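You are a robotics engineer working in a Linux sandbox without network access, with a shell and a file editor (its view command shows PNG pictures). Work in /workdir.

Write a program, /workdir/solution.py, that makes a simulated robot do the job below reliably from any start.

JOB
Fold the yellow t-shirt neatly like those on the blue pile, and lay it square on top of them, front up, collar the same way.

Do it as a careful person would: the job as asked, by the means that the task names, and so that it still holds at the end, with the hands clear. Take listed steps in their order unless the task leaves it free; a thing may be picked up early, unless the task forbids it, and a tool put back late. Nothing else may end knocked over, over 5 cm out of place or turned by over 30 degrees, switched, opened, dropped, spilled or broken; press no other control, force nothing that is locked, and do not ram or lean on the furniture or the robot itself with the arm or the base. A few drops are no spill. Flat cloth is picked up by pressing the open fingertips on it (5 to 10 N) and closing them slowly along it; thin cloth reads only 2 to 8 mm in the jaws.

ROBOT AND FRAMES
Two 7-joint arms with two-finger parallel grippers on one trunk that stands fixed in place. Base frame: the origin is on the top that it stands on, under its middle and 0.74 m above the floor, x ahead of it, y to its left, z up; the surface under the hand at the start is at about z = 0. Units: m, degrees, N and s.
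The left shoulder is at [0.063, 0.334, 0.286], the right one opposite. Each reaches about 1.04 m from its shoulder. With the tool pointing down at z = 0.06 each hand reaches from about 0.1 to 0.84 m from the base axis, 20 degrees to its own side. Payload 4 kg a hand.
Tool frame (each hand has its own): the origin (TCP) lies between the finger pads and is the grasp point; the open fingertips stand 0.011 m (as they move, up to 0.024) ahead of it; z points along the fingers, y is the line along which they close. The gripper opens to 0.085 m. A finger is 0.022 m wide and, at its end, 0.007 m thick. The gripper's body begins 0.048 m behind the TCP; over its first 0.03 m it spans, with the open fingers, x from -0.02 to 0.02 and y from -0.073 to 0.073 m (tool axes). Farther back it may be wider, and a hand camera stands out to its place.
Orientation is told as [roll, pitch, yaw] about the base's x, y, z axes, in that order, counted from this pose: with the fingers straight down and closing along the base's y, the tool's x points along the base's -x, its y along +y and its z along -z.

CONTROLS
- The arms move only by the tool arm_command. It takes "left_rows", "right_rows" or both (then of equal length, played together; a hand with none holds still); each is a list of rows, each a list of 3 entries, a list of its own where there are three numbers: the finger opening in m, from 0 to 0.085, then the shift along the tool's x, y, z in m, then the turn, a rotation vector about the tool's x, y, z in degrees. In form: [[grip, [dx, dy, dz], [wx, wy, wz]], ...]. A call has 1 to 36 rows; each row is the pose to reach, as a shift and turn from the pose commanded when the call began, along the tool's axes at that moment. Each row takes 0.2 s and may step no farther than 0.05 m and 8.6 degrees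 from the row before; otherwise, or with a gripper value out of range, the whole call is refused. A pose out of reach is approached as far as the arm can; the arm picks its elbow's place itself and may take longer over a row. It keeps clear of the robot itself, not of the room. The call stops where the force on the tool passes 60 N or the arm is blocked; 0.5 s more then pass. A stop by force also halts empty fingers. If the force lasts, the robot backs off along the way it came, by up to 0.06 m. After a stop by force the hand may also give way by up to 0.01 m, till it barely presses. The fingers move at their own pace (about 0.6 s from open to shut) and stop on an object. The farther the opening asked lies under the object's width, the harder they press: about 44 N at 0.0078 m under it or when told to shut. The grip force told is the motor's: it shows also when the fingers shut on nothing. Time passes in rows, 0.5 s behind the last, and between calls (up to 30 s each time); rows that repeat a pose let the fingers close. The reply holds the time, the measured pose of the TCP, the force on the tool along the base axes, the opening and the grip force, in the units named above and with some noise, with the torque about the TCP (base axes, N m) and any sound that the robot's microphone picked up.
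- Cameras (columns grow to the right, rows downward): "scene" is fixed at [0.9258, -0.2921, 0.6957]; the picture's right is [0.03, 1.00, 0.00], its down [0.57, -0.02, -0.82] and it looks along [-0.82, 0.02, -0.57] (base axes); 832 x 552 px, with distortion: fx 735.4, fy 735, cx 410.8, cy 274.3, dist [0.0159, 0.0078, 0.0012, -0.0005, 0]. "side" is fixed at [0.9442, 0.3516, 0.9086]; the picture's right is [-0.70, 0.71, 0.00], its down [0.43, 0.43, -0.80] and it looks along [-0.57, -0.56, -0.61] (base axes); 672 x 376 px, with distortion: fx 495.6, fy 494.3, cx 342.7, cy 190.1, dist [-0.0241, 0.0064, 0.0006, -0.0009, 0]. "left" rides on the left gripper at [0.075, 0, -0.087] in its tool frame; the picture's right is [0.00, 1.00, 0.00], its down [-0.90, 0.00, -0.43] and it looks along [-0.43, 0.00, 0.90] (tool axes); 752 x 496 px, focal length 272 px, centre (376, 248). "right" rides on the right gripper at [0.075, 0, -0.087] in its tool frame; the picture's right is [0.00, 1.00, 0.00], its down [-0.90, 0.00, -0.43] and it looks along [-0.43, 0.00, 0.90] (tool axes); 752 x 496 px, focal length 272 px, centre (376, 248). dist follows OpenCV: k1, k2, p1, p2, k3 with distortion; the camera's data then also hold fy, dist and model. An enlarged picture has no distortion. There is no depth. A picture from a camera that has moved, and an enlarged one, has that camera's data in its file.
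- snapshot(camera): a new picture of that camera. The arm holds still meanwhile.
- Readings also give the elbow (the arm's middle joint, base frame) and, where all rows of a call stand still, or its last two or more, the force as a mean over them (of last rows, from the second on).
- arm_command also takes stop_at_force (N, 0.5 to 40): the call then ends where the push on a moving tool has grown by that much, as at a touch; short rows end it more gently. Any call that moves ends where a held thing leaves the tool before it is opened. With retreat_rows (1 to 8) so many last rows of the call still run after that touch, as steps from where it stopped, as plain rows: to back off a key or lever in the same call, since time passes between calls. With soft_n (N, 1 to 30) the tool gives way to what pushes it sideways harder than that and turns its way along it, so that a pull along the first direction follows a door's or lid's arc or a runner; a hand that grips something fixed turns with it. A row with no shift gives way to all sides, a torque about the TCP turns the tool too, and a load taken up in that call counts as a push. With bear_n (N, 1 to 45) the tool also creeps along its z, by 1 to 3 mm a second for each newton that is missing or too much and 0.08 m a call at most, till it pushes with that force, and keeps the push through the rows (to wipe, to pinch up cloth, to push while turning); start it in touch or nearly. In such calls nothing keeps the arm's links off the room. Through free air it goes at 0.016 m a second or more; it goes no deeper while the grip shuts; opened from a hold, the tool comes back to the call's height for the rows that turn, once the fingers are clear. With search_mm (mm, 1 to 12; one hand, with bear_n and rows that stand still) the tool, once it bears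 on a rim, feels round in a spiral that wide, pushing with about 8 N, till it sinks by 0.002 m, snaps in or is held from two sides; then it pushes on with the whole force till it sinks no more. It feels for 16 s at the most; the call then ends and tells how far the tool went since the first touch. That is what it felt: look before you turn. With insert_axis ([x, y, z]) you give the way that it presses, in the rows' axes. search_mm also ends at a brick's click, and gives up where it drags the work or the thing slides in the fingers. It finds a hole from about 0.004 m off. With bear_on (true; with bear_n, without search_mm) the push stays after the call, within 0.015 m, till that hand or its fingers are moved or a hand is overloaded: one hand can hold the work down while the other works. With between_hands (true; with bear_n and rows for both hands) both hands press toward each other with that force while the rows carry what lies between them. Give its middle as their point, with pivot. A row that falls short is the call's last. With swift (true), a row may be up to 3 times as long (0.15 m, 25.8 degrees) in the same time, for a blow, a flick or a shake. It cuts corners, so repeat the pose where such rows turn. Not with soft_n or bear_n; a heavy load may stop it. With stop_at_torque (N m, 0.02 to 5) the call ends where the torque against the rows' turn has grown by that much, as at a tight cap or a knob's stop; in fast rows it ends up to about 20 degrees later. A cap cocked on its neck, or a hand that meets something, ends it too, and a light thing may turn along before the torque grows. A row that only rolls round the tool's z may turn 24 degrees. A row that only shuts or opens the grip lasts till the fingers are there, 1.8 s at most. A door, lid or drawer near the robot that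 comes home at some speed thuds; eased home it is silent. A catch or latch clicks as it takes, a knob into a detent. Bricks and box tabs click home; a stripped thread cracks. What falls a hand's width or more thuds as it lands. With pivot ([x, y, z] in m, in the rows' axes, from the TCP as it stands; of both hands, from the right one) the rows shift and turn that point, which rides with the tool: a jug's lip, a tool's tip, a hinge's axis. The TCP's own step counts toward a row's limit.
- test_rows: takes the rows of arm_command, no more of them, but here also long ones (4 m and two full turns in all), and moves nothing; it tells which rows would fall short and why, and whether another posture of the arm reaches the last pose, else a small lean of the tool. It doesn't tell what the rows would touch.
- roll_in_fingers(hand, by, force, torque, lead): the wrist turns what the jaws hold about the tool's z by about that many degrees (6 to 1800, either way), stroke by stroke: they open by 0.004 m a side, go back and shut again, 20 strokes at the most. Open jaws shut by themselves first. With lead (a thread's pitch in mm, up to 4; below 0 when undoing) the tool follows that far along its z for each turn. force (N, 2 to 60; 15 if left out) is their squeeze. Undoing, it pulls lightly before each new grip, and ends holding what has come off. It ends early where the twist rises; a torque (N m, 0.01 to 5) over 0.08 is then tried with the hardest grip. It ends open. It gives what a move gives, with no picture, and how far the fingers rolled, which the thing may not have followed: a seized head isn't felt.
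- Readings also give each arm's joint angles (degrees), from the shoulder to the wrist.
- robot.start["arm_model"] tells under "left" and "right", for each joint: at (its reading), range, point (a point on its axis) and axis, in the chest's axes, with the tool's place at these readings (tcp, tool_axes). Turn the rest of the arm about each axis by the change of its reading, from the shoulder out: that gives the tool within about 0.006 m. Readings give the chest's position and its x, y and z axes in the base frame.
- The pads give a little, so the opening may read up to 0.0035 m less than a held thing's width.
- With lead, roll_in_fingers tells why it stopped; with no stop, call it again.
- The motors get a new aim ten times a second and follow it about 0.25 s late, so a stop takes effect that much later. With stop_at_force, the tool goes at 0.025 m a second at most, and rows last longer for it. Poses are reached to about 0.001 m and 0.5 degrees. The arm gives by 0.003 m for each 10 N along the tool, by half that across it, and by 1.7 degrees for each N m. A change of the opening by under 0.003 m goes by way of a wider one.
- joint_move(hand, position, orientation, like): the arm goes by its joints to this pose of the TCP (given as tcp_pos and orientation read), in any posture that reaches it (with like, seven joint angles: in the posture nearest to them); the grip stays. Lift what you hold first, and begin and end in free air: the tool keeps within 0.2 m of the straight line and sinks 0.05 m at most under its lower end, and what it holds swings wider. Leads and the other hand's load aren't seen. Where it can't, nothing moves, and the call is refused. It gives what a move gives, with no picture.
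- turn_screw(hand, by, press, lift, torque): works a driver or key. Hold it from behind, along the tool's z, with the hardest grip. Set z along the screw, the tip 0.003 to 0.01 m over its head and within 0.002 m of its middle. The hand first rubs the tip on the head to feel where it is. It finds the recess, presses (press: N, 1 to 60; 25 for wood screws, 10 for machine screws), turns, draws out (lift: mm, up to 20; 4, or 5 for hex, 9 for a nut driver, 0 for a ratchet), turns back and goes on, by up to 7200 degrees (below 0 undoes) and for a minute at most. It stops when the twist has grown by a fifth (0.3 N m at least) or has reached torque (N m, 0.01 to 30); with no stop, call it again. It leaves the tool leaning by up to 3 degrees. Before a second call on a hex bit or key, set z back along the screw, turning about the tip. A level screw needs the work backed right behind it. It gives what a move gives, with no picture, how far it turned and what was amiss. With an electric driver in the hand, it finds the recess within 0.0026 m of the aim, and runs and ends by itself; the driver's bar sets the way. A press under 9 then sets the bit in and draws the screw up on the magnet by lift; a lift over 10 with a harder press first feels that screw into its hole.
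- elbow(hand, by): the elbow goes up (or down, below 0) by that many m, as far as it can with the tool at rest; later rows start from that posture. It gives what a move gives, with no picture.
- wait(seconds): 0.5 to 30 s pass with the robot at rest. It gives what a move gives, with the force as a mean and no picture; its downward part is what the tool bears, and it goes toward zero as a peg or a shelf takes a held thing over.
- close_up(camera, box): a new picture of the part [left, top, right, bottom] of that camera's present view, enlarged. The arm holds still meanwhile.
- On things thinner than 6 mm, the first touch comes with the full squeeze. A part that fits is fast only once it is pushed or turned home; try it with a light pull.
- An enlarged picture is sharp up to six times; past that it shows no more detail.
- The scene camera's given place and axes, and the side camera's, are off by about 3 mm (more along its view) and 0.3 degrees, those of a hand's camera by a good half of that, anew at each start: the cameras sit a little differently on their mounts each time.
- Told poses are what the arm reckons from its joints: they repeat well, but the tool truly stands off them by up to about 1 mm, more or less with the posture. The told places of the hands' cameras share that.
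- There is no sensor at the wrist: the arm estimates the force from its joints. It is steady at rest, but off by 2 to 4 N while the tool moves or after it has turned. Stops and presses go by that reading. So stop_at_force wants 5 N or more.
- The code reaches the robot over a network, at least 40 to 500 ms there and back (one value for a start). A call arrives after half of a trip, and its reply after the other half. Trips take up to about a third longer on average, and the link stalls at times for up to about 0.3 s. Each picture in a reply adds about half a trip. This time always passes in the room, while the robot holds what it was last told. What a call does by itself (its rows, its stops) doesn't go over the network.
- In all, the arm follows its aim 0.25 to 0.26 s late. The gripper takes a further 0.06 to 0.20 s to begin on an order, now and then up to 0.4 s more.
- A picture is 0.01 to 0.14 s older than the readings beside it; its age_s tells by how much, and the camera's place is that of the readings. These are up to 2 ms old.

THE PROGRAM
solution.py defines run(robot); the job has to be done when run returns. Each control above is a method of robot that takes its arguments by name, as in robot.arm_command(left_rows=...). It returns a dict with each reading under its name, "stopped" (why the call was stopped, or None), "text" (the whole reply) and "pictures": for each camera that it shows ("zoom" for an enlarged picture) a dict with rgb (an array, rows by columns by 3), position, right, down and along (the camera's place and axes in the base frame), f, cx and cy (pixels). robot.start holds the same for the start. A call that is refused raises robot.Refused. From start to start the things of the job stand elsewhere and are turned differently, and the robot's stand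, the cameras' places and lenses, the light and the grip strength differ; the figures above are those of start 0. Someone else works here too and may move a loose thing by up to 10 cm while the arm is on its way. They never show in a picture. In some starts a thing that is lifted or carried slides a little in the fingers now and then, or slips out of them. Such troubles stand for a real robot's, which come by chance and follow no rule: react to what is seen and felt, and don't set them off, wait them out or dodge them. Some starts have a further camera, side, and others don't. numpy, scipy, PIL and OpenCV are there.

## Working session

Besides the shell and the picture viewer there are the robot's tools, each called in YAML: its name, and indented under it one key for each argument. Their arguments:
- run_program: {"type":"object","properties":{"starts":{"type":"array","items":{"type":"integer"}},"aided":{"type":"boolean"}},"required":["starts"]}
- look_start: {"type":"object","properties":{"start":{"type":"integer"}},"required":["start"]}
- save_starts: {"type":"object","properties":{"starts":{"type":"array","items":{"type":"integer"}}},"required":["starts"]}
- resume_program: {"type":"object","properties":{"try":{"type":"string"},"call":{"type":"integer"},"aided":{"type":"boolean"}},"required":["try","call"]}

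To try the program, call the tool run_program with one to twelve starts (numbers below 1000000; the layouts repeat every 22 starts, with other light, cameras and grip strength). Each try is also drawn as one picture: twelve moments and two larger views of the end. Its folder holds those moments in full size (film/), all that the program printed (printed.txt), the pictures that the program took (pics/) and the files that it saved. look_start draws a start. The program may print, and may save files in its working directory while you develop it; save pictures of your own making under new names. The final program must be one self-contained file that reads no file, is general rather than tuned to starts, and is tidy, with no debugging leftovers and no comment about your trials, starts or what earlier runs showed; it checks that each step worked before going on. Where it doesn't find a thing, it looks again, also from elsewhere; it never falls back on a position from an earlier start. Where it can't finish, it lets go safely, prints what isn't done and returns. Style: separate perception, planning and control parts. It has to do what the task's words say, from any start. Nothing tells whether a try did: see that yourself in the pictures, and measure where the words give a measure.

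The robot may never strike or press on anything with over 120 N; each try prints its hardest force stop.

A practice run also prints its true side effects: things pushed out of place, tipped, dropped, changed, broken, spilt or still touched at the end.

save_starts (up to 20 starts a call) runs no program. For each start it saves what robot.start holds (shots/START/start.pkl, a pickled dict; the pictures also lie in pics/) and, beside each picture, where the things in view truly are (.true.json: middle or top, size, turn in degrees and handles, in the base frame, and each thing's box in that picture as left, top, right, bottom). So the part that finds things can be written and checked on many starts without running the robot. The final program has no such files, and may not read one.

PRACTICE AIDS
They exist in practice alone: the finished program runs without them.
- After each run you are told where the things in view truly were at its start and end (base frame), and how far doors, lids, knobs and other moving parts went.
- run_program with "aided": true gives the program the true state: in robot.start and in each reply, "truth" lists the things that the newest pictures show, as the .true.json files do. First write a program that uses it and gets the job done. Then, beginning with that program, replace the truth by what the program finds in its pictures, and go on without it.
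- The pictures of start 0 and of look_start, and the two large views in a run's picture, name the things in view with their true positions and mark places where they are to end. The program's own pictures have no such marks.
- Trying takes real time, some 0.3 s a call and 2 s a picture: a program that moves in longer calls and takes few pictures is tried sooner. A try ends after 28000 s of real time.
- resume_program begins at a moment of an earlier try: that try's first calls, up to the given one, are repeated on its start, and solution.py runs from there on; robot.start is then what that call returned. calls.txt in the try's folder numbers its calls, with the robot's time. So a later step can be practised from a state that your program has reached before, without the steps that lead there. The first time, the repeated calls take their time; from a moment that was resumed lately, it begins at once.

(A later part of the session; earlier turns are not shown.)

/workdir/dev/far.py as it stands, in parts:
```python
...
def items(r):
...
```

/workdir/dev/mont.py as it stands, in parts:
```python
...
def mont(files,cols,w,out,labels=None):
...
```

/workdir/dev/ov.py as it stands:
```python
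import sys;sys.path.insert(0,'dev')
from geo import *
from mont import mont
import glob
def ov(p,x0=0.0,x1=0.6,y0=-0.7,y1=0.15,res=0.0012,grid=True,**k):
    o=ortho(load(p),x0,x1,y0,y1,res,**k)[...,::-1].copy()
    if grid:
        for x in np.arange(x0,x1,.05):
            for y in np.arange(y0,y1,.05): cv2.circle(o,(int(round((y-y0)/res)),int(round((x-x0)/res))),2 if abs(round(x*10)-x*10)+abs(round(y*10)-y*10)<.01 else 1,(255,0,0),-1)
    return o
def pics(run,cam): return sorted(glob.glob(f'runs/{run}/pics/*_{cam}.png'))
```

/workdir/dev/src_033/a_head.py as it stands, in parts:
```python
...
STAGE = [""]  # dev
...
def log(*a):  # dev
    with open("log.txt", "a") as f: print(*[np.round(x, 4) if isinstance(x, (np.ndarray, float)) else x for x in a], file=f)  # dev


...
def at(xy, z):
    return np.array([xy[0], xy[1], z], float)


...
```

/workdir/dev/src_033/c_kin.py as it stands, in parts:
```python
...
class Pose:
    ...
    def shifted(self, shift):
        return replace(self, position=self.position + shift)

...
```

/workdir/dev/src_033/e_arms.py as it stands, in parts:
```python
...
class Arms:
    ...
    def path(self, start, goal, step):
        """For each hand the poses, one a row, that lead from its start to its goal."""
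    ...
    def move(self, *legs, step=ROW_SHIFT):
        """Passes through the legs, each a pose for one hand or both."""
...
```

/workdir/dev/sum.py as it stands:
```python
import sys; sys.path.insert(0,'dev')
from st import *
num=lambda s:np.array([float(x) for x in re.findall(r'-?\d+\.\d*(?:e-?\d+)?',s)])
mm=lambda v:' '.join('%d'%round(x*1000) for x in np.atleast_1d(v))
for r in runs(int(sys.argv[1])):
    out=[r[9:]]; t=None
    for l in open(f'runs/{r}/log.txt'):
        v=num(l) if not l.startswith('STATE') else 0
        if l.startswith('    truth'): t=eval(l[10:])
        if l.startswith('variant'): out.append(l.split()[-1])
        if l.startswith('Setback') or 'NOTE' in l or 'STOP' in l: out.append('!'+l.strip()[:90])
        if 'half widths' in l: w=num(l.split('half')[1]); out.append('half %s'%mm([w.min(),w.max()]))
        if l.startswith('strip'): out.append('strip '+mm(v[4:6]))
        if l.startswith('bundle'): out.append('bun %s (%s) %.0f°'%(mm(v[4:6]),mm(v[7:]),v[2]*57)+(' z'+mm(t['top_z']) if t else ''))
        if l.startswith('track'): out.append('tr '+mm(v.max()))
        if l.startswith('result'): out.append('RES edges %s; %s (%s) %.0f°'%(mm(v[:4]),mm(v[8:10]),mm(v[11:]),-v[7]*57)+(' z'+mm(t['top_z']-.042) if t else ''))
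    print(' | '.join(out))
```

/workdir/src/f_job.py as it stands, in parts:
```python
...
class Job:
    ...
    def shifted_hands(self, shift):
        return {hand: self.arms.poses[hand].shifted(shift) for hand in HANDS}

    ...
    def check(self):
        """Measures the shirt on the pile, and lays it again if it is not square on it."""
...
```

View /workdir/dev/m.png

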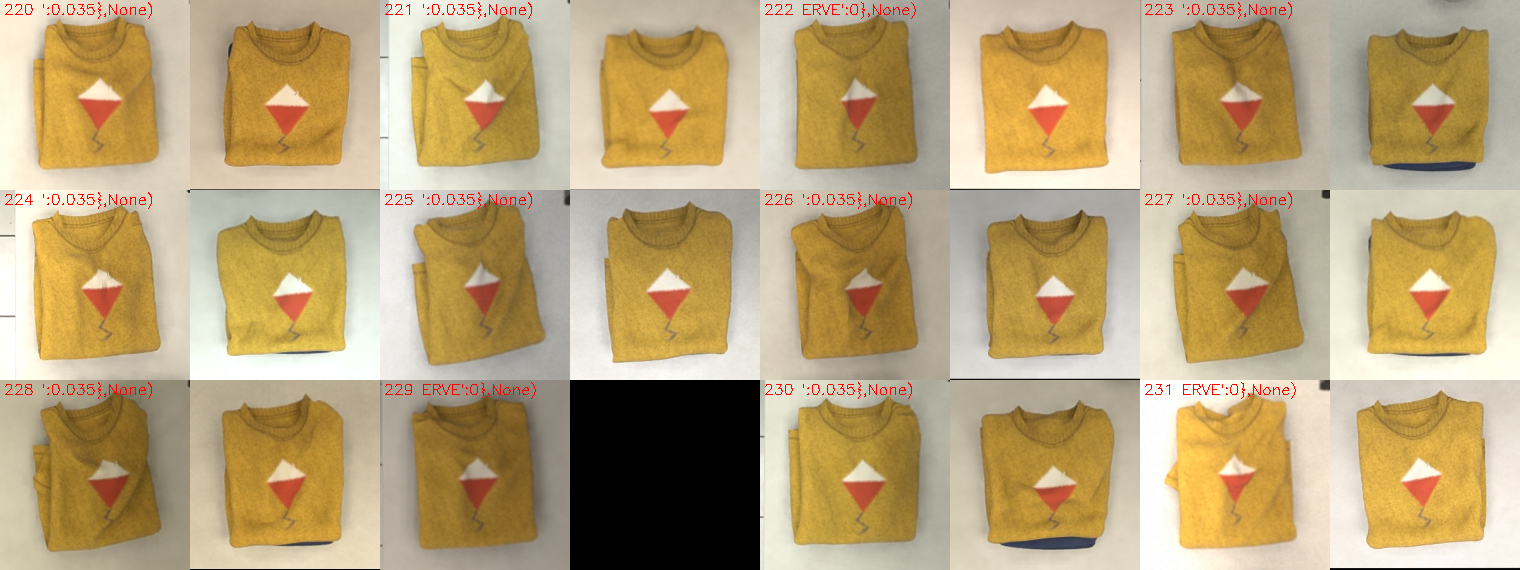

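```bash
cd /workdir && for r in runs/037* runs/033* runs/031* runs/028*; do echo -n "${r:5} $(( ${r##*start} % 22 )) "; grep -A1 "pick_up/lay_on_pile/\(carry\|pinch/carry\)" $r/log.txt | grep "^    l" | sed 's/.*l \(\[.*\]\) yaw.* q \(\[.*\]\) err \(.*\)/\2/' | tr '\n' ' '; grep -A1 "pick_up/lay_on_pile/carry" $r/log.txt | grep "^    l" | head -1 | cut -c7-48; done; sed -n 210,260p runs/037_start229/log.txt | cut -c1-200; cat dev/mock.py
```

```text
037_start220 0 [  87   39   19  118   26   12 -102] [ 68 -14  43 126 -15  67  68] [ 39  37  45 123 -65  52 140] [0.213 0.17  0.278] yaw 92 [-11. -20.] F [
037_start221 1 [ 89  40  22 116  13  12 -90] [ 76 -14  52 129 -17  71  70] [ 45  35  51 132 -69  51 147] [0.17  0.173 0.27 ] yaw 91 [-20. -20.] F [
037_start222 2 [ 89  40  22 118  16  10 -92] [ 77 -17  49 125 -11  66  63] [ 43  40  52 122 -66  57 142] [0.218 0.172 0.281] yaw 92 [-11. -20.] F [
037_start223 3 [ 91  40  23 118  16  11 -95] [ 86 -50  59 127  12  87  48] [-20  29  -2 126 -31  35 134] [0.172 0.326 0.272] yaw 91 [-20. -20.] F [
037_start224 4 [ 97  40  26 118  10  12 -93] [ 71  -6  41 129 -28  74  71] [ 49  29  38 137 -72  39 140] [0.124 0.123 0.275] yaw 91 [-29. -20.] F [
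037_start225 5 [ 94  42  24 113  10  16 -93] [ 91 -44  54 125  13  78  43] [124 -57 106 123  52  45  43] [0.214 0.274 0.286] yaw 91 [-11. -20.] F [
037_start226 6 [  84   43   11  106   29   22 -107] [ 31  -2  -3 120 -26  63  67] [ 18  33  -5 116 -36  28  99] [0.217 0.075 0.274] yaw 91 [-12. -20.] F [
037_start227 7 [ 94  41  25 114  10  15 -95] [ 86 -58  55 120  22  94  46] [109 -75  89 118  62  70  46] [0.215 0.374 0.283] yaw 91 [-12. -20.] F [
037_start228 8 [  88   40   18  115   28   15 -108] [ 80 -52  59 122  19  89  55] [109 -68  97 118  56  61  52] [0.214 0.372 0.277] yaw 91 [-11. -20.] F [
037_start229 9 [ 90  40  23 118  15  11 -92] [ 88 -50  58 126  12  88  45] [ 81 -42  62 127   9  85  58] [0.172 0.322 0.276] yaw 91 [-20. -20.] F [
037_start230 10 [ 88  39  23 121  14   7 -85] [ 85 -25  61 130  -6  72  63] [140 -38 131 132  21  22  67] [0.169 0.222 0.265] yaw 91 [-20. -20.] F [
037_start231 11 [  81   42    8  105   33   22 -109] [ 26  -2 -10 119 -26  63  65] [ 15  33 -10 117 -31  25  93] [0.214 0.07  0.28 ] yaw 92 [-12. -20.] F [
033_start155 1 [ 86  39  20 118  13  10 -85] [ 58  -7  39 132 -22  68  79] [ 37  30  37 132 -64  41 140] [0.171 0.171 0.245] yaw 92 [-20. -19.] F [
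033_start156 2 [ 86  39  20 117  16  12 -91] [ 65 -12  44 128 -15  65  73] [ 39  35  43 125 -63  49 140] [0.213 0.177 0.262] yaw 91 [-12. -19.] F [
033_start160 6 [  81   42   11  108   33   18 -105] [ 22  -1 -12 121 -27  61  69] [ 13  33 -12 116 -30  26  93] [0.216 0.074 0.266] yaw 91 [-12. -20.] F [
033_start171 17 [ 93  38  24 122  17   7 -91] [ 96 -33  65 134  -6  73  52] [135 -38 124 140  34  19  52] [0.124 0.22  0.266] yaw 91 [-30. -20.] F [
033_start172 18 [ 88  39  21 117  14  11 -89] [ 52 -10  68 130  -3  79 105] [ 19  35  52 130 -56  55 164] [0.169 0.328 0.245] yaw 90 [-21. -19.] F [
033_start184 8 [ 89  40  21 115  13  14 -92] [ 84 -54  57 121  22  91  50] [109 -70  94 119  60  64  47] [0.218 0.373 0.276] yaw 92 [-11. -19.] F [
033_start187 11 [  83   41   12  110   32   16 -104] [ 22   0 -12 123 -28  57  70] [ 13  34 -12 116 -30  25  93] [0.216 0.071 0.252] yaw 91 [-11. -20.] F [
033_start189 13 [ 92  40  23 115   9  14 -90] [ 74  -5  45 128 -25  67  71] [ 49  32  41 132 -69  42 136] [0.167 0.123 0.257] yaw 91 [-21. -19.] F [
033_start190 14 [ 86  39  20 118  13  10 -85] [ 86 -37  60 128   9  73  55] [128 -49 116 124  42  37  52] [0.214 0.274 0.262] yaw 91 [-12. -19.] F [
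033_start191 15 [ 88  39  23 120  16   7 -88] [ 76 -14  53 130 -17  70  72] [ 45  36  52 132 -69  53 149] [0.167 0.175 0.264] yaw 91 [-21. -20.] F [
033_start195 19 [  85   38   19  120   30    9 -102] [ 58  -9  40 129 -20  64  81] [ 35  36  38 122 -62  49 139] [0.214 0.172 0.251] yaw 90 [-12. -20.] F [
033_start214 16 [ 93  39  22 119  16  11 -95] [ 75 -10  53 133 -22  75  73] [ 47  29  49 142 -72  43 151] [0.119 0.176 0.263] yaw 92 [-30. -19.] F [
031_start187 11 028_start155 1 [ 88  39  23 122  23   6 -96] [ 80 -19  50 125 -14  73  60] [ 46  38  54 129 -70  55 147] [0.171 0.168 0.298] yaw 92 [-20. -21.] F [
028_start156 2 [ 88  39  23 122  21   6 -92] [ 90 -24  54 124  -5  67  53] [150 -42 131 121  22  27  60] [0.214 0.173 0.293] yaw 91 [-12. -21.] F [
028_start160 6 [  92   44   22  109   28   17 -108] [ 68  -6  34 121 -28  62  69] [ 42  38  32 116 -69  48 130] [0.216 0.063 0.294] yaw 90 [-12. -25.] F [
028_start171 17 [ 94  40  25 120  17  10 -95] [ 96 -36  58 131  -5  76  44] [133 -40 121 139  40  20  46] [0.121 0.217 0.289] yaw 92 [-29. -21.] F [
028_start172 18 [ 91  40  25 120  16   8 -93] [ 91 -54  55 124  12  92  40] [132 -35 143 125   1  32 105] [0.171 0.324 0.291] yaw 90 [-21. -21.] F [
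028_start184 8 [ 88  38  24 123  22   4 -93] [ 86 -56  56 119  21  93  48] [112 -75  92 114  61  69  48] [0.222 0.369 0.288] yaw 91 [-11. -21.] F [
028_start187 11 [  90   43   22  114   35   10 -107] [ 58  -4  24 122 -30  60  70] [ 35  36  22 116 -65  42 127] [0.217 0.061 0.286] yaw 91 [-11. -25.] F [
028_start189 13 [  94   41   29  123   40    2 -111] [ 94 -16  58 128 -22  64  62] [ 54  42  57 130 -79  61 148] [0.163 0.11  0.284] yaw 91 [-21. -25.] F [
028_start190 14 [ 87  38  22 123  29   4 -98] [ 87 -40  56 125   9  77  49] [126 -55 112 120  46  42  49] [0.215 0.269 0.286] yaw 92 [-11. -21.] F [
028_start191 15 [ 86  39  23 121  20   5 -89] [ 82 -20  52 126 -14  73  62] [ 48  39  58 130 -70  59 149] [0.167 0.174 0.294] yaw 91 [-21. -21.] F [
028_start195 19 [  93   41   26  121   46    8 -124] [ 95 -28  59 127  -4  61  53] [147 -47 128 120  24  26  60] [0.217 0.16  0.284] yaw 91 [-11. -25.] F [
028_start214 16 [ 95  39  26 122  18   8 -96] [102 -31  59 129 -11  72  43] [147 -36 129 139  27  14  51] [0.118 0.171 0.297] yaw 92 [-29. -21.] F [
Setback in pick_up: a move ended early (stopped in row 3 (left hand): the arm was blocked (arm near the robot's body); the commanded pose is now the measured one).
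    clearance 0.0269
[work/let_go/release rows 4] t=162.4 wall=1627
    l [0.169 0.322 0.384] yaw 91 [-21. -20.] F [0.8, 1.3, 0.0] gap 0.04 0.0 q [ 76 -38  50 110   1 103  55] err 0.0004
    r [0.174 0.224 0.269] yaw 91 [-21.  20.] F [-0.6, -1.0, 2.2] gap 0.0076 34.4 q [  48   32  -26   80  -15   59 -151] err 0.0014
    NOTE ['stops so far: 1']
[work/let_go/draw_out/carry rows 36] t=171.2 wall=1714
    l [0.361 0.504 0.33 ] yaw 180 [0. 0.] F [-0.6, 0.5, -1.0] gap 0.0848 0.1 q [ 82 -15  99  98  15  80  15] err 0.0010
    r [ 0.302 -0.28   0.131] yaw 142 [0. 0.] F [-1.6, -1.7, 3.4] gap 0.0076 34.1 q [  2  10 -10 136   3  34 -53] err 0.0022
    NOTE ['stops so far: 1']
[work/let_go/draw_out/carry rows 3] t=172.7 wall=1729
    l [0.361 0.504 0.33 ] yaw 180 [0. 0.] F [-1.7, 0.9, -0.7] gap 0.0848 0.1 q [ 82 -15  99  98  15  80  15] err 0.0011
    r [ 0.301 -0.401  0.062] yaw 142 [0. 0.] F [1.1, -1.8, 3.5] gap 0.0076 33.7 q [-20  23  -4 141   6  16 -28] err 0.0025
    NOTE ['stops so far: 1']
[work/let_go/release rows 4] t=175.5 wall=1743
    l [0.361 0.504 0.33 ] yaw 180 [0. 0.] F [-1.8, 0.8, -0.7] gap 0.0848 0.1 q [ 82 -15  99  98  15  80  15] err 0.0010
    r [ 0.301 -0.401  0.171] yaw 142 [0. 0.] F [-0.6, -1.1, 0.6] gap 0.0405 0.1 q [-24   5  -7 131   1  44 -22] err 0.0019
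    NOTE ['stops so far: 1']
[work/let_go/park/swing swing] t=180.9 wall=1748
    l [0.38  0.3   0.359] yaw 180 [0. 0.] F [-2.2, 2.0, 1.6] gap 0.0848 0.0 q [18  1 13 96  0 83 -5] err 0.0008
    r [ 0.301 -0.401  0.171] yaw 142 [0. 0.] F [-0.1, -1.1, 1.4] gap 0.0405 0.0 q [-24   5  -7 131   1  44 -22] err 0.0019
    NOTE ['stops so far: 1']
[work/let_go/park/swing swing] t=183.9 wall=1751
    l [0.38  0.3   0.359] yaw 180 [0. 0.] F [-2.3, 1.7, 1.7] gap 0.0848 0.0 q [18  1 13 96  0 83 -5] err 0.0006
    r [ 0.38 -0.3   0.36] yaw 180 [0. 0.] F [-0.6, -0.5, 4.0] gap 0.0405 0.1 q [-12   2 -17  95   0  83  -6] err 0.0004
    NOTE ['stops so far: 1']
===== take_sleeve
STATE {'step': 'take_sleeve', 'clock': 183.9, 'edge': 0.47000000000000003, 'pile': [[0.29465478520706495, 0.274458992069754], [-0.9997361299528809, -0.022971078921907813], 0.22960629868636387, 0.18978
[work/take_sleeve/find_shirt/view rows 4] t=186.3 wall=1753
    l [0.36 0.17 0.33] yaw 180 [0. 0.] F [-1.8, 1.6, 0.0] gap 0.0848 0.1 q [ 29   4   1  98   0  78 -28] err 0.0006
    r [ 0.315 -0.18   0.419] yaw 180 [0. 0.] F [-0.9, -0.9, 2.4] gap 0.0853 0.1 q [  0  -2 -29  88  -1  94 -28] err 0.0008
    NOTE ['stops so far: 1']
PIC take_sleeve right
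[work/take_sleeve/find_shirt/look/view rows 5] t=189.4 wall=1756
    l [0.36  0.101 0.33 ] yaw 180 [0. 0.] F [-1.5, 1.0, 0.4] gap 0.0848 0.1 q [ 35  10  -3  92   1  79 -38] err 0.0011
    r [ 0.339 -0.315  0.28 ] yaw 180 [-3.  0.] F [0.3, -0.2, 3.8] gap 0.0853 0.1 q [-12   1 -14 111   0  71  -3] err 0.0005
    NOTE ['stops so far: 1']
PIC take_sleeve right
cuffs []
pinch {'right': Pinch(point=array([ 0.266, -0.18 ]), out=105.88137124097601, yaw=195.88137124097602, lean=array([0., 0.]), level=0.0, opening=0.04)}
[work/take_sleeve/pinch rows 5] t=192.6 wall=1760
    l [0.36  0.169 0.33 ] yaw 180 [0. 0.] F [-3.4, 0.5, 1.1] gap 0.0848 0.1 q [ 29   4   1  98   0  78 -28] err 0.0012
    r [ 0.266 -0.179  0.124] yaw 196 [0. 0.] F [0.4, -1.4, 3.4] gap 0.0396 0.1 q [ 12  14 -27 135  11  34 -32] err 0.0009
    NOTE ['stops so far: 1']
PIC take_sleeve right
    changed 0.025 seen 0.9584
[work/take_sleeve/pinch rows 9] t=196.3 wall=1780
    l [0.36  0.169 0.33 ] yaw 180 [0. 0.] F [-2.7, 1.4, -1.2] gap 0.0848 0.1 q [ 29   4   1  98   0  78 -28] err 0.0010
    r [ 0.267 -0.179  0.028] yaw 196 [0. 0.] F [-0.3, -2.3, 15.2] gap 0.0043 8.8 q [ 30  31  -7 142  27   9 -48] err 0.0042
    NOTE ['stops so far: 1']
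[work/take_sleeve/pinch/carry rows 1] t=197.3 wall=1788
"""Kinematic stand-in for the robot with scripted cloth pictures, to catch coding errors offline."""
import pickle, json, sys, traceback, os, cv2
import numpy as np
from scipy.spatial.transform import Rotation
sys.path.insert(0,'/workdir'); sys.path.insert(0,'/workdir/dev')
import solution as S
from ov import pics, load
DOWN=np.diag([-1.,1,-1])
class Refused(Exception): pass
HALF=[(.16,0),(.16,.27),(.197,.252),(.245,.335),(.15,.39),(.055,.425),(.03,.412)]
SHIRT=np.array(HALF+[(-a,b) for a,b in HALF[::-1]])
LAY={0:(.52,.125),1:(.47,.125),3:(.47,.275),4:(.42,.075),6:(.52,.025),7:(.52,.325),9:(.47,.275),16:(.42,.125),17:(.42,.175),18:(.47,.275),20:(.47,.025),21:(.47,.225)}
def place(poly,o,ang):
    u=S.unit(ang); return np.array(o)+np.outer(np.array(poly)[:,1],u)-np.outer(np.array(poly)[:,0],S.normal(u))
def rect(w,a,b): return [(-w,a),(w,a),(w,b-.012),(.055,b),(.03,b-.012),(-.03,b-.012),(-.055,b),(-w,b-.012)]
class Mock:
    Refused=Refused
    def __init__(s,n):
        s.n=n; s.E,s.Yp=LAY[n]; s.start=pickle.load(open(f'shots/{n}/start.pkl','rb'))
        s.real={h:[load(p) for p in pics(f'006_start{n}',h)] for h in S.HANDS}
        s.st=dict(s.start); s.t=0; s.count={}; s.worst={}
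        s.p={h:np.array(s.start[h+'_tcp_pos']) for h in S.HANDS}
        s.R={h:Rotation.from_euler('xyz',s.start[h+'_orientation'],degrees=True).as_matrix()@DOWN for h in S.HANDS}
        s.g={h:.085 for h in S.HANDS}
        s.C={h:S.Chain(s.start['arm_model'][h],np.array(s.start['chest position'])) for h in S.HANDS}
        s.q={h:s.ik(h)[0] for h in S.HANDS}
    def reply(s,note=''):
        r=dict(s.st); r['clock']=s.t; r['text']=note
        for h in s.p:
            r[h+'_tcp_pos']=s.p[h].tolist(); r[h+'_orientation']=Rotation.from_matrix(s.R[h]@DOWN).as_euler('xyz',degrees=True).tolist(); r[h+'_finger_gap']=max(s.g[h],.008)
            r[h+'_joint angles']=s.q[h].tolist()
        return r
    def ik(s,h):
        class P: position=s.p[h]; axes=s.R[h]
        return s.C[h].posture(P), s.C[h].residual
    def spheres(s,h):
        p,R,pts,_=s.C[h].forward(s.q[h]); sh=s.C[h].shoulder
        seg=[(sh*[1,1,0],sh,.046),(sh,pts[3],.045),(pts[3],pts[5],.042),(pts[5],p-.1*R[:,2],.042),(p-.07*R[:,2]+.045*R[:,1],p-.07*R[:,2]-.045*R[:,1],.022),(p+R@[.075,-.012,-.095],p+R@[.075,.012,-.095],.02),(p+R@[.055,-.025,-.2],p+R@[.055,.025,-.2],.022)]
        return np.array([[*(a+t*(b-a)),r] for a,b,r in seg for t in np.linspace(0,1,12)])
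    def stage(s):
        f=sys._getframe(); out=None
        while f:
            if f.f_code.co_name in STAGES: out=f.f_code.co_name; s.job=f.f_locals['self']
            f=f.f_back
        return out
    def note(s,k,v):
        k=(s.stage(),k); s.worst[k]=min(s.worst.get(k,9),v)
    def arm_command(s,left_rows=None,right_rows=None,swift=False,**k):
        note=''; rows={h:r for h,r in (('left',left_rows),('right',right_rows)) if r}
        p0,R0=dict(s.p),dict(s.R); n=len(left_rows or right_rows); assert n<=36 and all(len(r)==n for r in rows.values())
        for i in range(n):
            for h in rows:
                g,d,w=rows[h][i]; assert 0<=g<=.085
                p=p0[h]+R0[h]@d; R=R0[h]@Rotation.from_rotvec(w,degrees=True).as_matrix()
                m=3 if swift else 1
                if np.linalg.norm(p-s.p[h])>.05*m or S.angle_between(R,s.R[h])>8.6*m: raise Refused(f'{h} row {i} {np.linalg.norm(p-s.p[h])} {S.angle_between(R,s.R[h])}')
                s.p[h],s.R[h],s.g[h]=p,R,g
                q,e=s.ik(h)
                if e>.002 or abs(q[6]-s.q[h][6])>90: print(f'  {s.n} {s.stage()} IK {h} row {i} {np.round(p,2)} {np.round(q)} {e:.3f}')
                s.q[h]=q
            A,B=s.spheres('left'),s.spheres('right'); AB=np.r_[A[12:],B[12:]]
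            s.note('arms',(np.linalg.norm(A[:,None,:3]-B[None,:,:3],axis=2)-A[:,None,3]-B[None,:,3]).min())
            s.note('pole',(np.linalg.norm(AB[:,:2],axis=1)-AB[:,3]).min()-.015)
            s.note('bracket',(np.linalg.norm(AB[:,:3]-np.clip(AB[:,:3],[-.05,-.03,0],[.075,.03,.09]),axis=1)-AB[:,3]).min())
            s.note('self',min((np.linalg.norm(X[42:,None,:3]-X[None,:16,:3],axis=2)-X[42:,None,3]-X[None,:16,3]).min() for X in(A,B)))
            s.note('table',(AB[:,2]-AB[:,3]).min())
        s.t+=.2*n+.7
        return s.reply(note)
    def joint_move(s,hand,position,orientation,like=None):
        s.p[hand]=np.array(position); s.R[hand]=Rotation.from_euler('xyz',orientation,degrees=True).as_matrix()@DOWN; s.t+=8; s.q[hand]=s.ik(hand)[0]
        return s.reply()
    def elbow(s,hand,by): return s.reply()
    def snapshot(s,camera):
        s.t+=.3; r={'pictures':{camera:{}}}; st=s.stage()
        if camera not in S.HANDS: return r
        s.count[st]=c=s.count.get(st,0)+1
        if st=='take_sleeve' and camera=='right': r['pictures']={camera:s.real['right'][-1]}; return r
        p,R=s.p[camera],s.R[camera]
        pic=dict(position=p+R@[.075,0,-.087],right=R@[0,1,0],down=R@[-.902,0,-.431],along=R@[-.431,0,.902],f=272,cx=376,cy=248)
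        im=np.full((496,752,3),150,np.uint8)
        v,u=np.indices((496,752)); g=S.unproject(pic,np.c_[u.ravel(),v.ravel()],0).reshape(496,752,2); im[g[...,0]<s.E]=205
        def draw(P,z,col):
            P=np.concatenate([np.linspace(a,b,8) for a,b in zip(P,np.roll(P,-1,0))])
            cv2.fillPoly(im,[np.int32(np.clip(S.project(pic,np.c_[P,np.full(len(P),z)]),-2e4,2e4)*16)],col,shift=4)
        draw(place(rect(.0925,-.1145,.1145),(s.E-.18,s.Yp),181),.032,(55,70,120))
        Y=(205,160,55); w=s.job.place; kite=[(0,.22),(.03,.29),(0,.32),(-.03,.29)]
        if st=='spread' and c<3 or st=='take_sleeve': P=SHIRT.copy(); P[:,1]=np.clip(P[:,1],.17,.37); o=(w.middle[0]+.28,w.end-.31); draw(place(P,o,180),.004,Y); draw(place(kite,o,180),.004,(200,60,50))
        elif st in('spread','take_hem'): o=(s.E-.05,w.middle[1]); draw(place(SHIRT,o,175),.004,Y); draw(place(kite,o,175),.004,(200,60,50))
        elif st in('turn_over','take_far_side'):
            P=SHIRT.copy(); P[:,0]=np.maximum(P[:,0],-.09)
            draw(place(P,w.far_side.point(.03 if (c,st)==(1,'turn_over') else 0,0),S.heading(w.far_side.up)),.004,Y)
        elif st=='fold_in_half':
            if c==1: s.o=s.job.expected-(0,.205)
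            draw(place(rect(.087,0,.422),s.o,90),.008,Y)
        elif st=='pick_up':
            if c==1: s.o=s.job.expected+(0,.305)
            draw(place(rect(.095,.195,.422),s.o,-90),.012,Y); draw(place(kite,s.o,-90),.012,(200,60,50))
        elif st=='check': o=(s.E-.18+.308,s.Yp); draw(place(rect(.095,.195,.422),o,180),.052,Y); draw(place(kite,o,180),.052,(200,60,50))
        pic['rgb']=im; r['pictures']={camera:pic}
        if s.save: cv2.imwrite(f'/tmp/mk/{s.t:06.1f}_{st}.png',im[...,::-1])
        return r
S.surface_level=lambda *a:0.035
S.stitch_contrast=lambda *a:0.08
STAGES='survey take_sleeve spread take_hem turn_over take_far_side fold_in_half pick_up check let_go'.split()
if __name__=='__main__':
    os.system('rm -rf /tmp/mk log.txt; mkdir -p /tmp/mk')
    for n in [int(a) for a in sys.argv[1:]] or LAY:
        m=Mock(n); m.save=len(sys.argv)==2; S.run(m)
        print(n,'t=%.0f'%m.t,{k:round(v,3) for k,v in m.worst.items() if v<.03})
```

View /workdir/runs/037_start229/film.png

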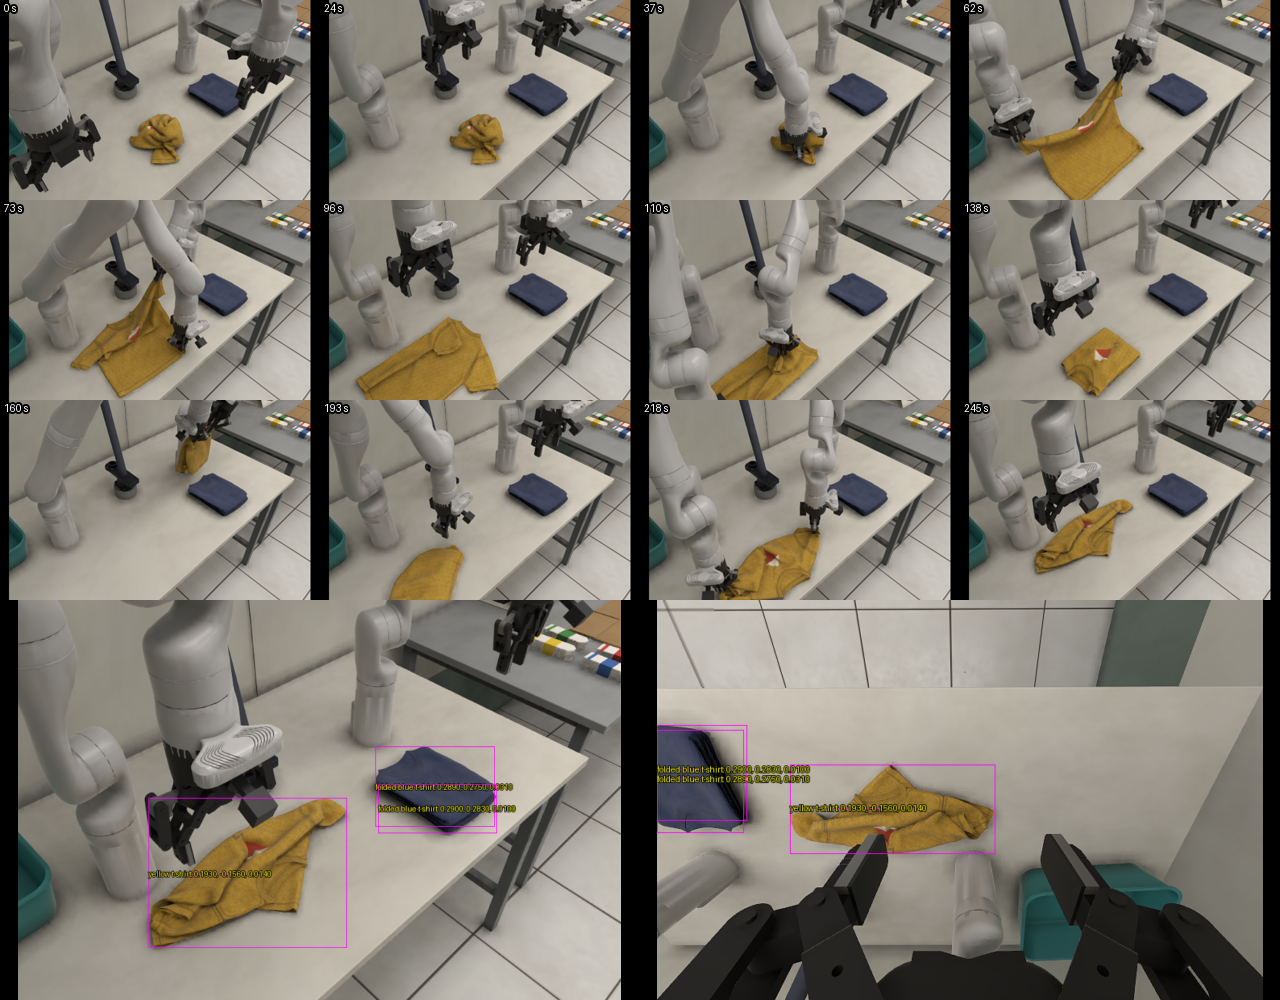

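```bash
cd /workdir && cat dev/side.py; python3 dev/side.py 37
```

```text
import sys; sys.path.insert(0,'dev')
from st import *
ims=[];lab=[]
for r in runs(int(sys.argv[1])):
    f=sorted(glob.glob(f'runs/{r}/film/*.png'))[-1]
    im=cv2.imread(f); g=im.astype(float)
    m=((g[...,2]-g[...,0])/(g[...,2]+20)>.45)&(g[...,1]>.6*g[...,2])
    n,l,s,c=cv2.connectedComponentsWithStats(np.uint8(m)); 
    if n<2: continue
    x,y=c[1+np.argmax(s[1:,4])]
    ims.append(cv2.resize(cv2.getRectSubPix(im,(200,160),(x,y+8)),(600,480),interpolation=cv2.INTER_CUBIC)); lab.append(r[9:])
mont(ims,4,380,'dev/m.png',lab)
```

View /workdir/dev/m.png

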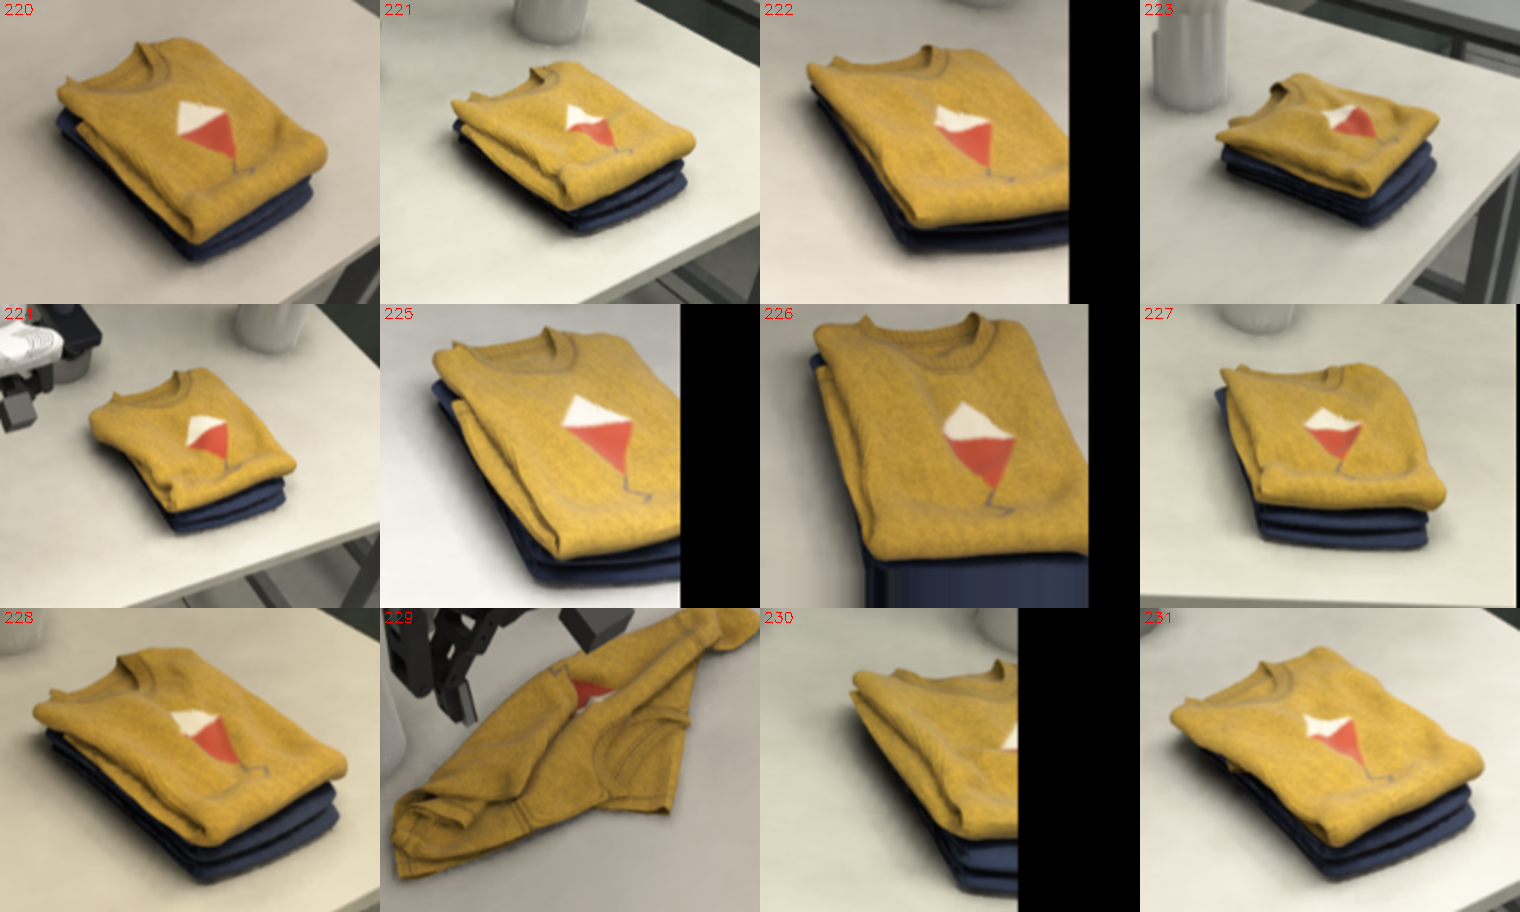

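```bash
cd /workdir && cat > dev/exp.py <<'EOF'

def finish(self):
    away = -self.pile.up
    base = dict(self.arms.poses)
    self.arms.move(*({h: replace(p, grip=g).shifted(at(r * away, z)) for h, p in base.items()} for r, z, g in VARIANT["way"]), step=0.008)
    self.arms.move(self.shifted_hands([0, 0, 0.06]))
    self.layings = 5
    STAGE[0] = "check"
    with suppress(Setback): self.check()
Job.finish = finish
EOF
tail -8 runs/037_start230/calls.txt | cut -c1-100; tail -8 runs/037_start223/calls.txt | cut -c1-100
EXP=exp python3 build.py manual 230 finish 0.47 0.175 "[0,0]" "dict(way=[(0,0,.02),(0,0,.02),(0,0,.02),(.01,.003,.03),(.025,.008,.03),(.04,.02,.03),(.05,.06,.03)])"
```

```text
64 133.8 s arm_command
65 134.0 s snapshot
66 137.2 s arm_command
67 139.9 s arm_command
68 143.8 s arm_command
69 149.7 s joint_move
70 154.7 s joint_move
71 154.9 s snapshot
62 144.4 s arm_command
63 145.4 s arm_command
64 150.3 s arm_command
65 150.6 s snapshot
66 158.4 s arm_command
67 162.2 s arm_command
68 166.4 s arm_command
69 166.8 s snapshot
1352 lines
```

resume_program:
  try: "037_start230"
  call: 66
  aided: true

```text
start 230: the program ran to its end; ended at 154 s after 5 calls; force stops 0; side effects: none; picture: runs/038_start230/film.png
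truly, at the start (base frame, m): yellow t-shirt middle [0.323, -0.243, 0.035], its own corners (two of the hem, then the upper outer ends) [[0.369, -0.249, 0.003], [0.331, -0.233, 0.001], [0.296, -0.162, 0.001], [0.317, -0.348, 0.001]], the middle of its top edge [0.268, -0.244, 0.007], 21% lying open; folded blue t-shirt middle [0.289, 0.175, 0.031], turned 91.0 degrees; folded blue t-shirt middle [0.29, 0.183, 0.01], turned 89.0 degrees
truly, at the end (base frame, m): yellow t-shirt middle [0.303, 0.179, 0.054], its own corners (two of the hem, then the upper outer ends) [[0.216, 0.127, 0.051], [0.216, 0.174, 0.058], [0.286, 0.223, 0.05], [0.249, 0.144, 0.051]], the middle of its top edge [0.197, 0.185, 0.043], 29% lying open; folded blue t-shirt middle [0.297, 0.175, 0.031], turned 92.0 degrees; folded blue t-shirt middle [0.298, 0.184, 0.01], turned 89.0 degrees
Done: the shirt lies folded on the pile.
```

```bash
cd /workdir && python3 dev/sum.py 38; grep truth runs/038_start230/log.txt; cat > dev/cmp.py <<'EOF'
import sys; sys.path.insert(0,'dev')
from st import *
a=[];b=[];lab=[]
for r in sys.argv[1:]:
    f=sorted(glob.glob(f'runs/{r}/film/*.png'))[-1]
    im=cv2.imread(f); g=im.astype(float)
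    m=((g[...,2]-g[...,0])/(g[...,2]+20)>.45)&(g[...,1]>.6*g[...,2])
    n,l,s,c=cv2.connectedComponentsWithStats(np.uint8(m)); x,y=c[1+np.argmax(s[1:,4])]
    a.append(cv2.resize(cv2.getRectSubPix(im,(180,180),(x,y+8)),(480,480),interpolation=cv2.INTER_CUBIC)); lab.append(r)
    p=eval(re.findall(r'STATE (.*)',open(f'runs/{r}/log.txt').read())[-1])['pile'][0]
    b.append(ov(sorted(glob.glob(f'runs/{r}/pics/*left.png'))[-1],p[0]-.15,p[0]+.15,p[1]-.15,p[1]+.15,res=.3/480,z=.055,grid=False))
mont(a+b,len(a),min(480,1520//len(a)),'dev/m.png',lab*2)
EOF
python3 dev/cmp.py 037_start230 038_start230
```

```text
230 | ({'way':[(0,0,0.02),(0,0,0.02),(0,0,0.02),(0.01,0.003,0.03),(0.025,0.008,0.03),(0.04,0.02,0.03),(0.05,0.06,0.03)]},None) | RES edges -8 -1 6 17; 211 197 (11 0 4 9) -0° z33
    truth {'centre': [0.303, 0.179, 0.054], 'corners': [[0.202, 0.275, 0.056], [0.214, 0.071, 0.05], [0.405, 0.086, 0.057], [0.395, 0.266, 0.051]], 'top_z': 0.075, 'own_corners': [[0.216, 0.127, 0.051], [0.216, 0.174, 0.058], [0.286, 0.223, 0.05], [0.249, 0.144, 0.051]], 'lies_open': 0.29, 'neck': [0.197, 0.185, 0.043]}
```

View /workdir/dev/m.png

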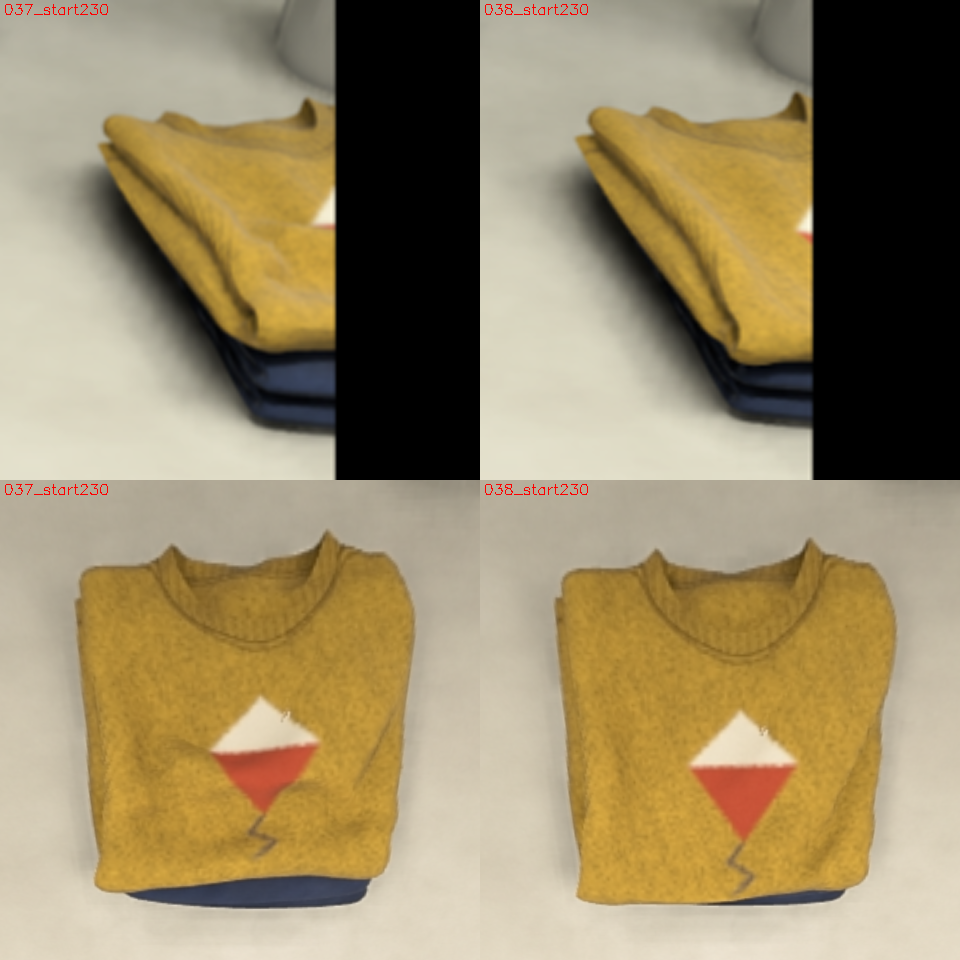

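```bash
cd /workdir && EXP=exp python3 build.py manual 230 finish 0.47 0.175 "[0,0]" "dict(way=[(0,0,.02),(0,0,.02),(0,0,.02),(0,0,.02),(.01,.005,.02),(.022,.018,.02),(.03,.06,.02)])"
```

```text
1352 lines
```

resume_program:
  try: "037_start230"
  call: 66
  aided: true

```text
start 230: the program ran to its end; ended at 153 s after 5 calls; force stops 0; side effects: none; picture: runs/039_start230/film.png
truly, at the start (base frame, m): yellow t-shirt middle [0.323, -0.243, 0.035], its own corners (two of the hem, then the upper outer ends) [[0.369, -0.249, 0.003], [0.331, -0.233, 0.001], [0.296, -0.162, 0.001], [0.317, -0.348, 0.001]], the middle of its top edge [0.268, -0.244, 0.007], 21% lying open; folded blue t-shirt middle [0.289, 0.175, 0.031], turned 91.0 degrees; folded blue t-shirt middle [0.29, 0.183, 0.01], turned 89.0 degrees
truly, at the end (base frame, m): yellow t-shirt middle [0.305, 0.178, 0.054], its own corners (two of the hem, then the upper outer ends) [[0.221, 0.126, 0.051], [0.222, 0.173, 0.058], [0.291, 0.223, 0.05], [0.253, 0.143, 0.051]], the middle of its top edge [0.196, 0.183, 0.043], 30% lying open; folded blue t-shirt middle [0.3, 0.175, 0.031], turned 91.0 degrees; folded blue t-shirt middle [0.301, 0.184, 0.01], turned 89.0 degrees
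Done: the shirt lies folded on the pile.
```

```bash
cd /workdir && python3 dev/sum.py 39; grep truth runs/039_start230/log.txt; python3 dev/cmp.py 037_start230 038_start230 039_start230
```

```text
230 | ({'way':[(0,0,0.02),(0,0,0.02),(0,0,0.02),(0,0,0.02),(0.01,0.005,0.02),(0.022,0.018,0.02),(0.03,0.06,0.02)]},None) | RES edges -10 0 8 13; 209 195 (10 2 6 6) -0° z34
    truth {'centre': [0.305, 0.178, 0.054], 'corners': [[0.2, 0.273, 0.055], [0.208, 0.079, 0.064], [0.405, 0.085, 0.062], [0.398, 0.264, 0.053]], 'top_z': 0.076, 'own_corners': [[0.221, 0.126, 0.051], [0.222, 0.173, 0.058], [0.291, 0.223, 0.05], [0.253, 0.143, 0.051]], 'lies_open': 0.3, 'neck': [0.196, 0.183, 0.043]}
```

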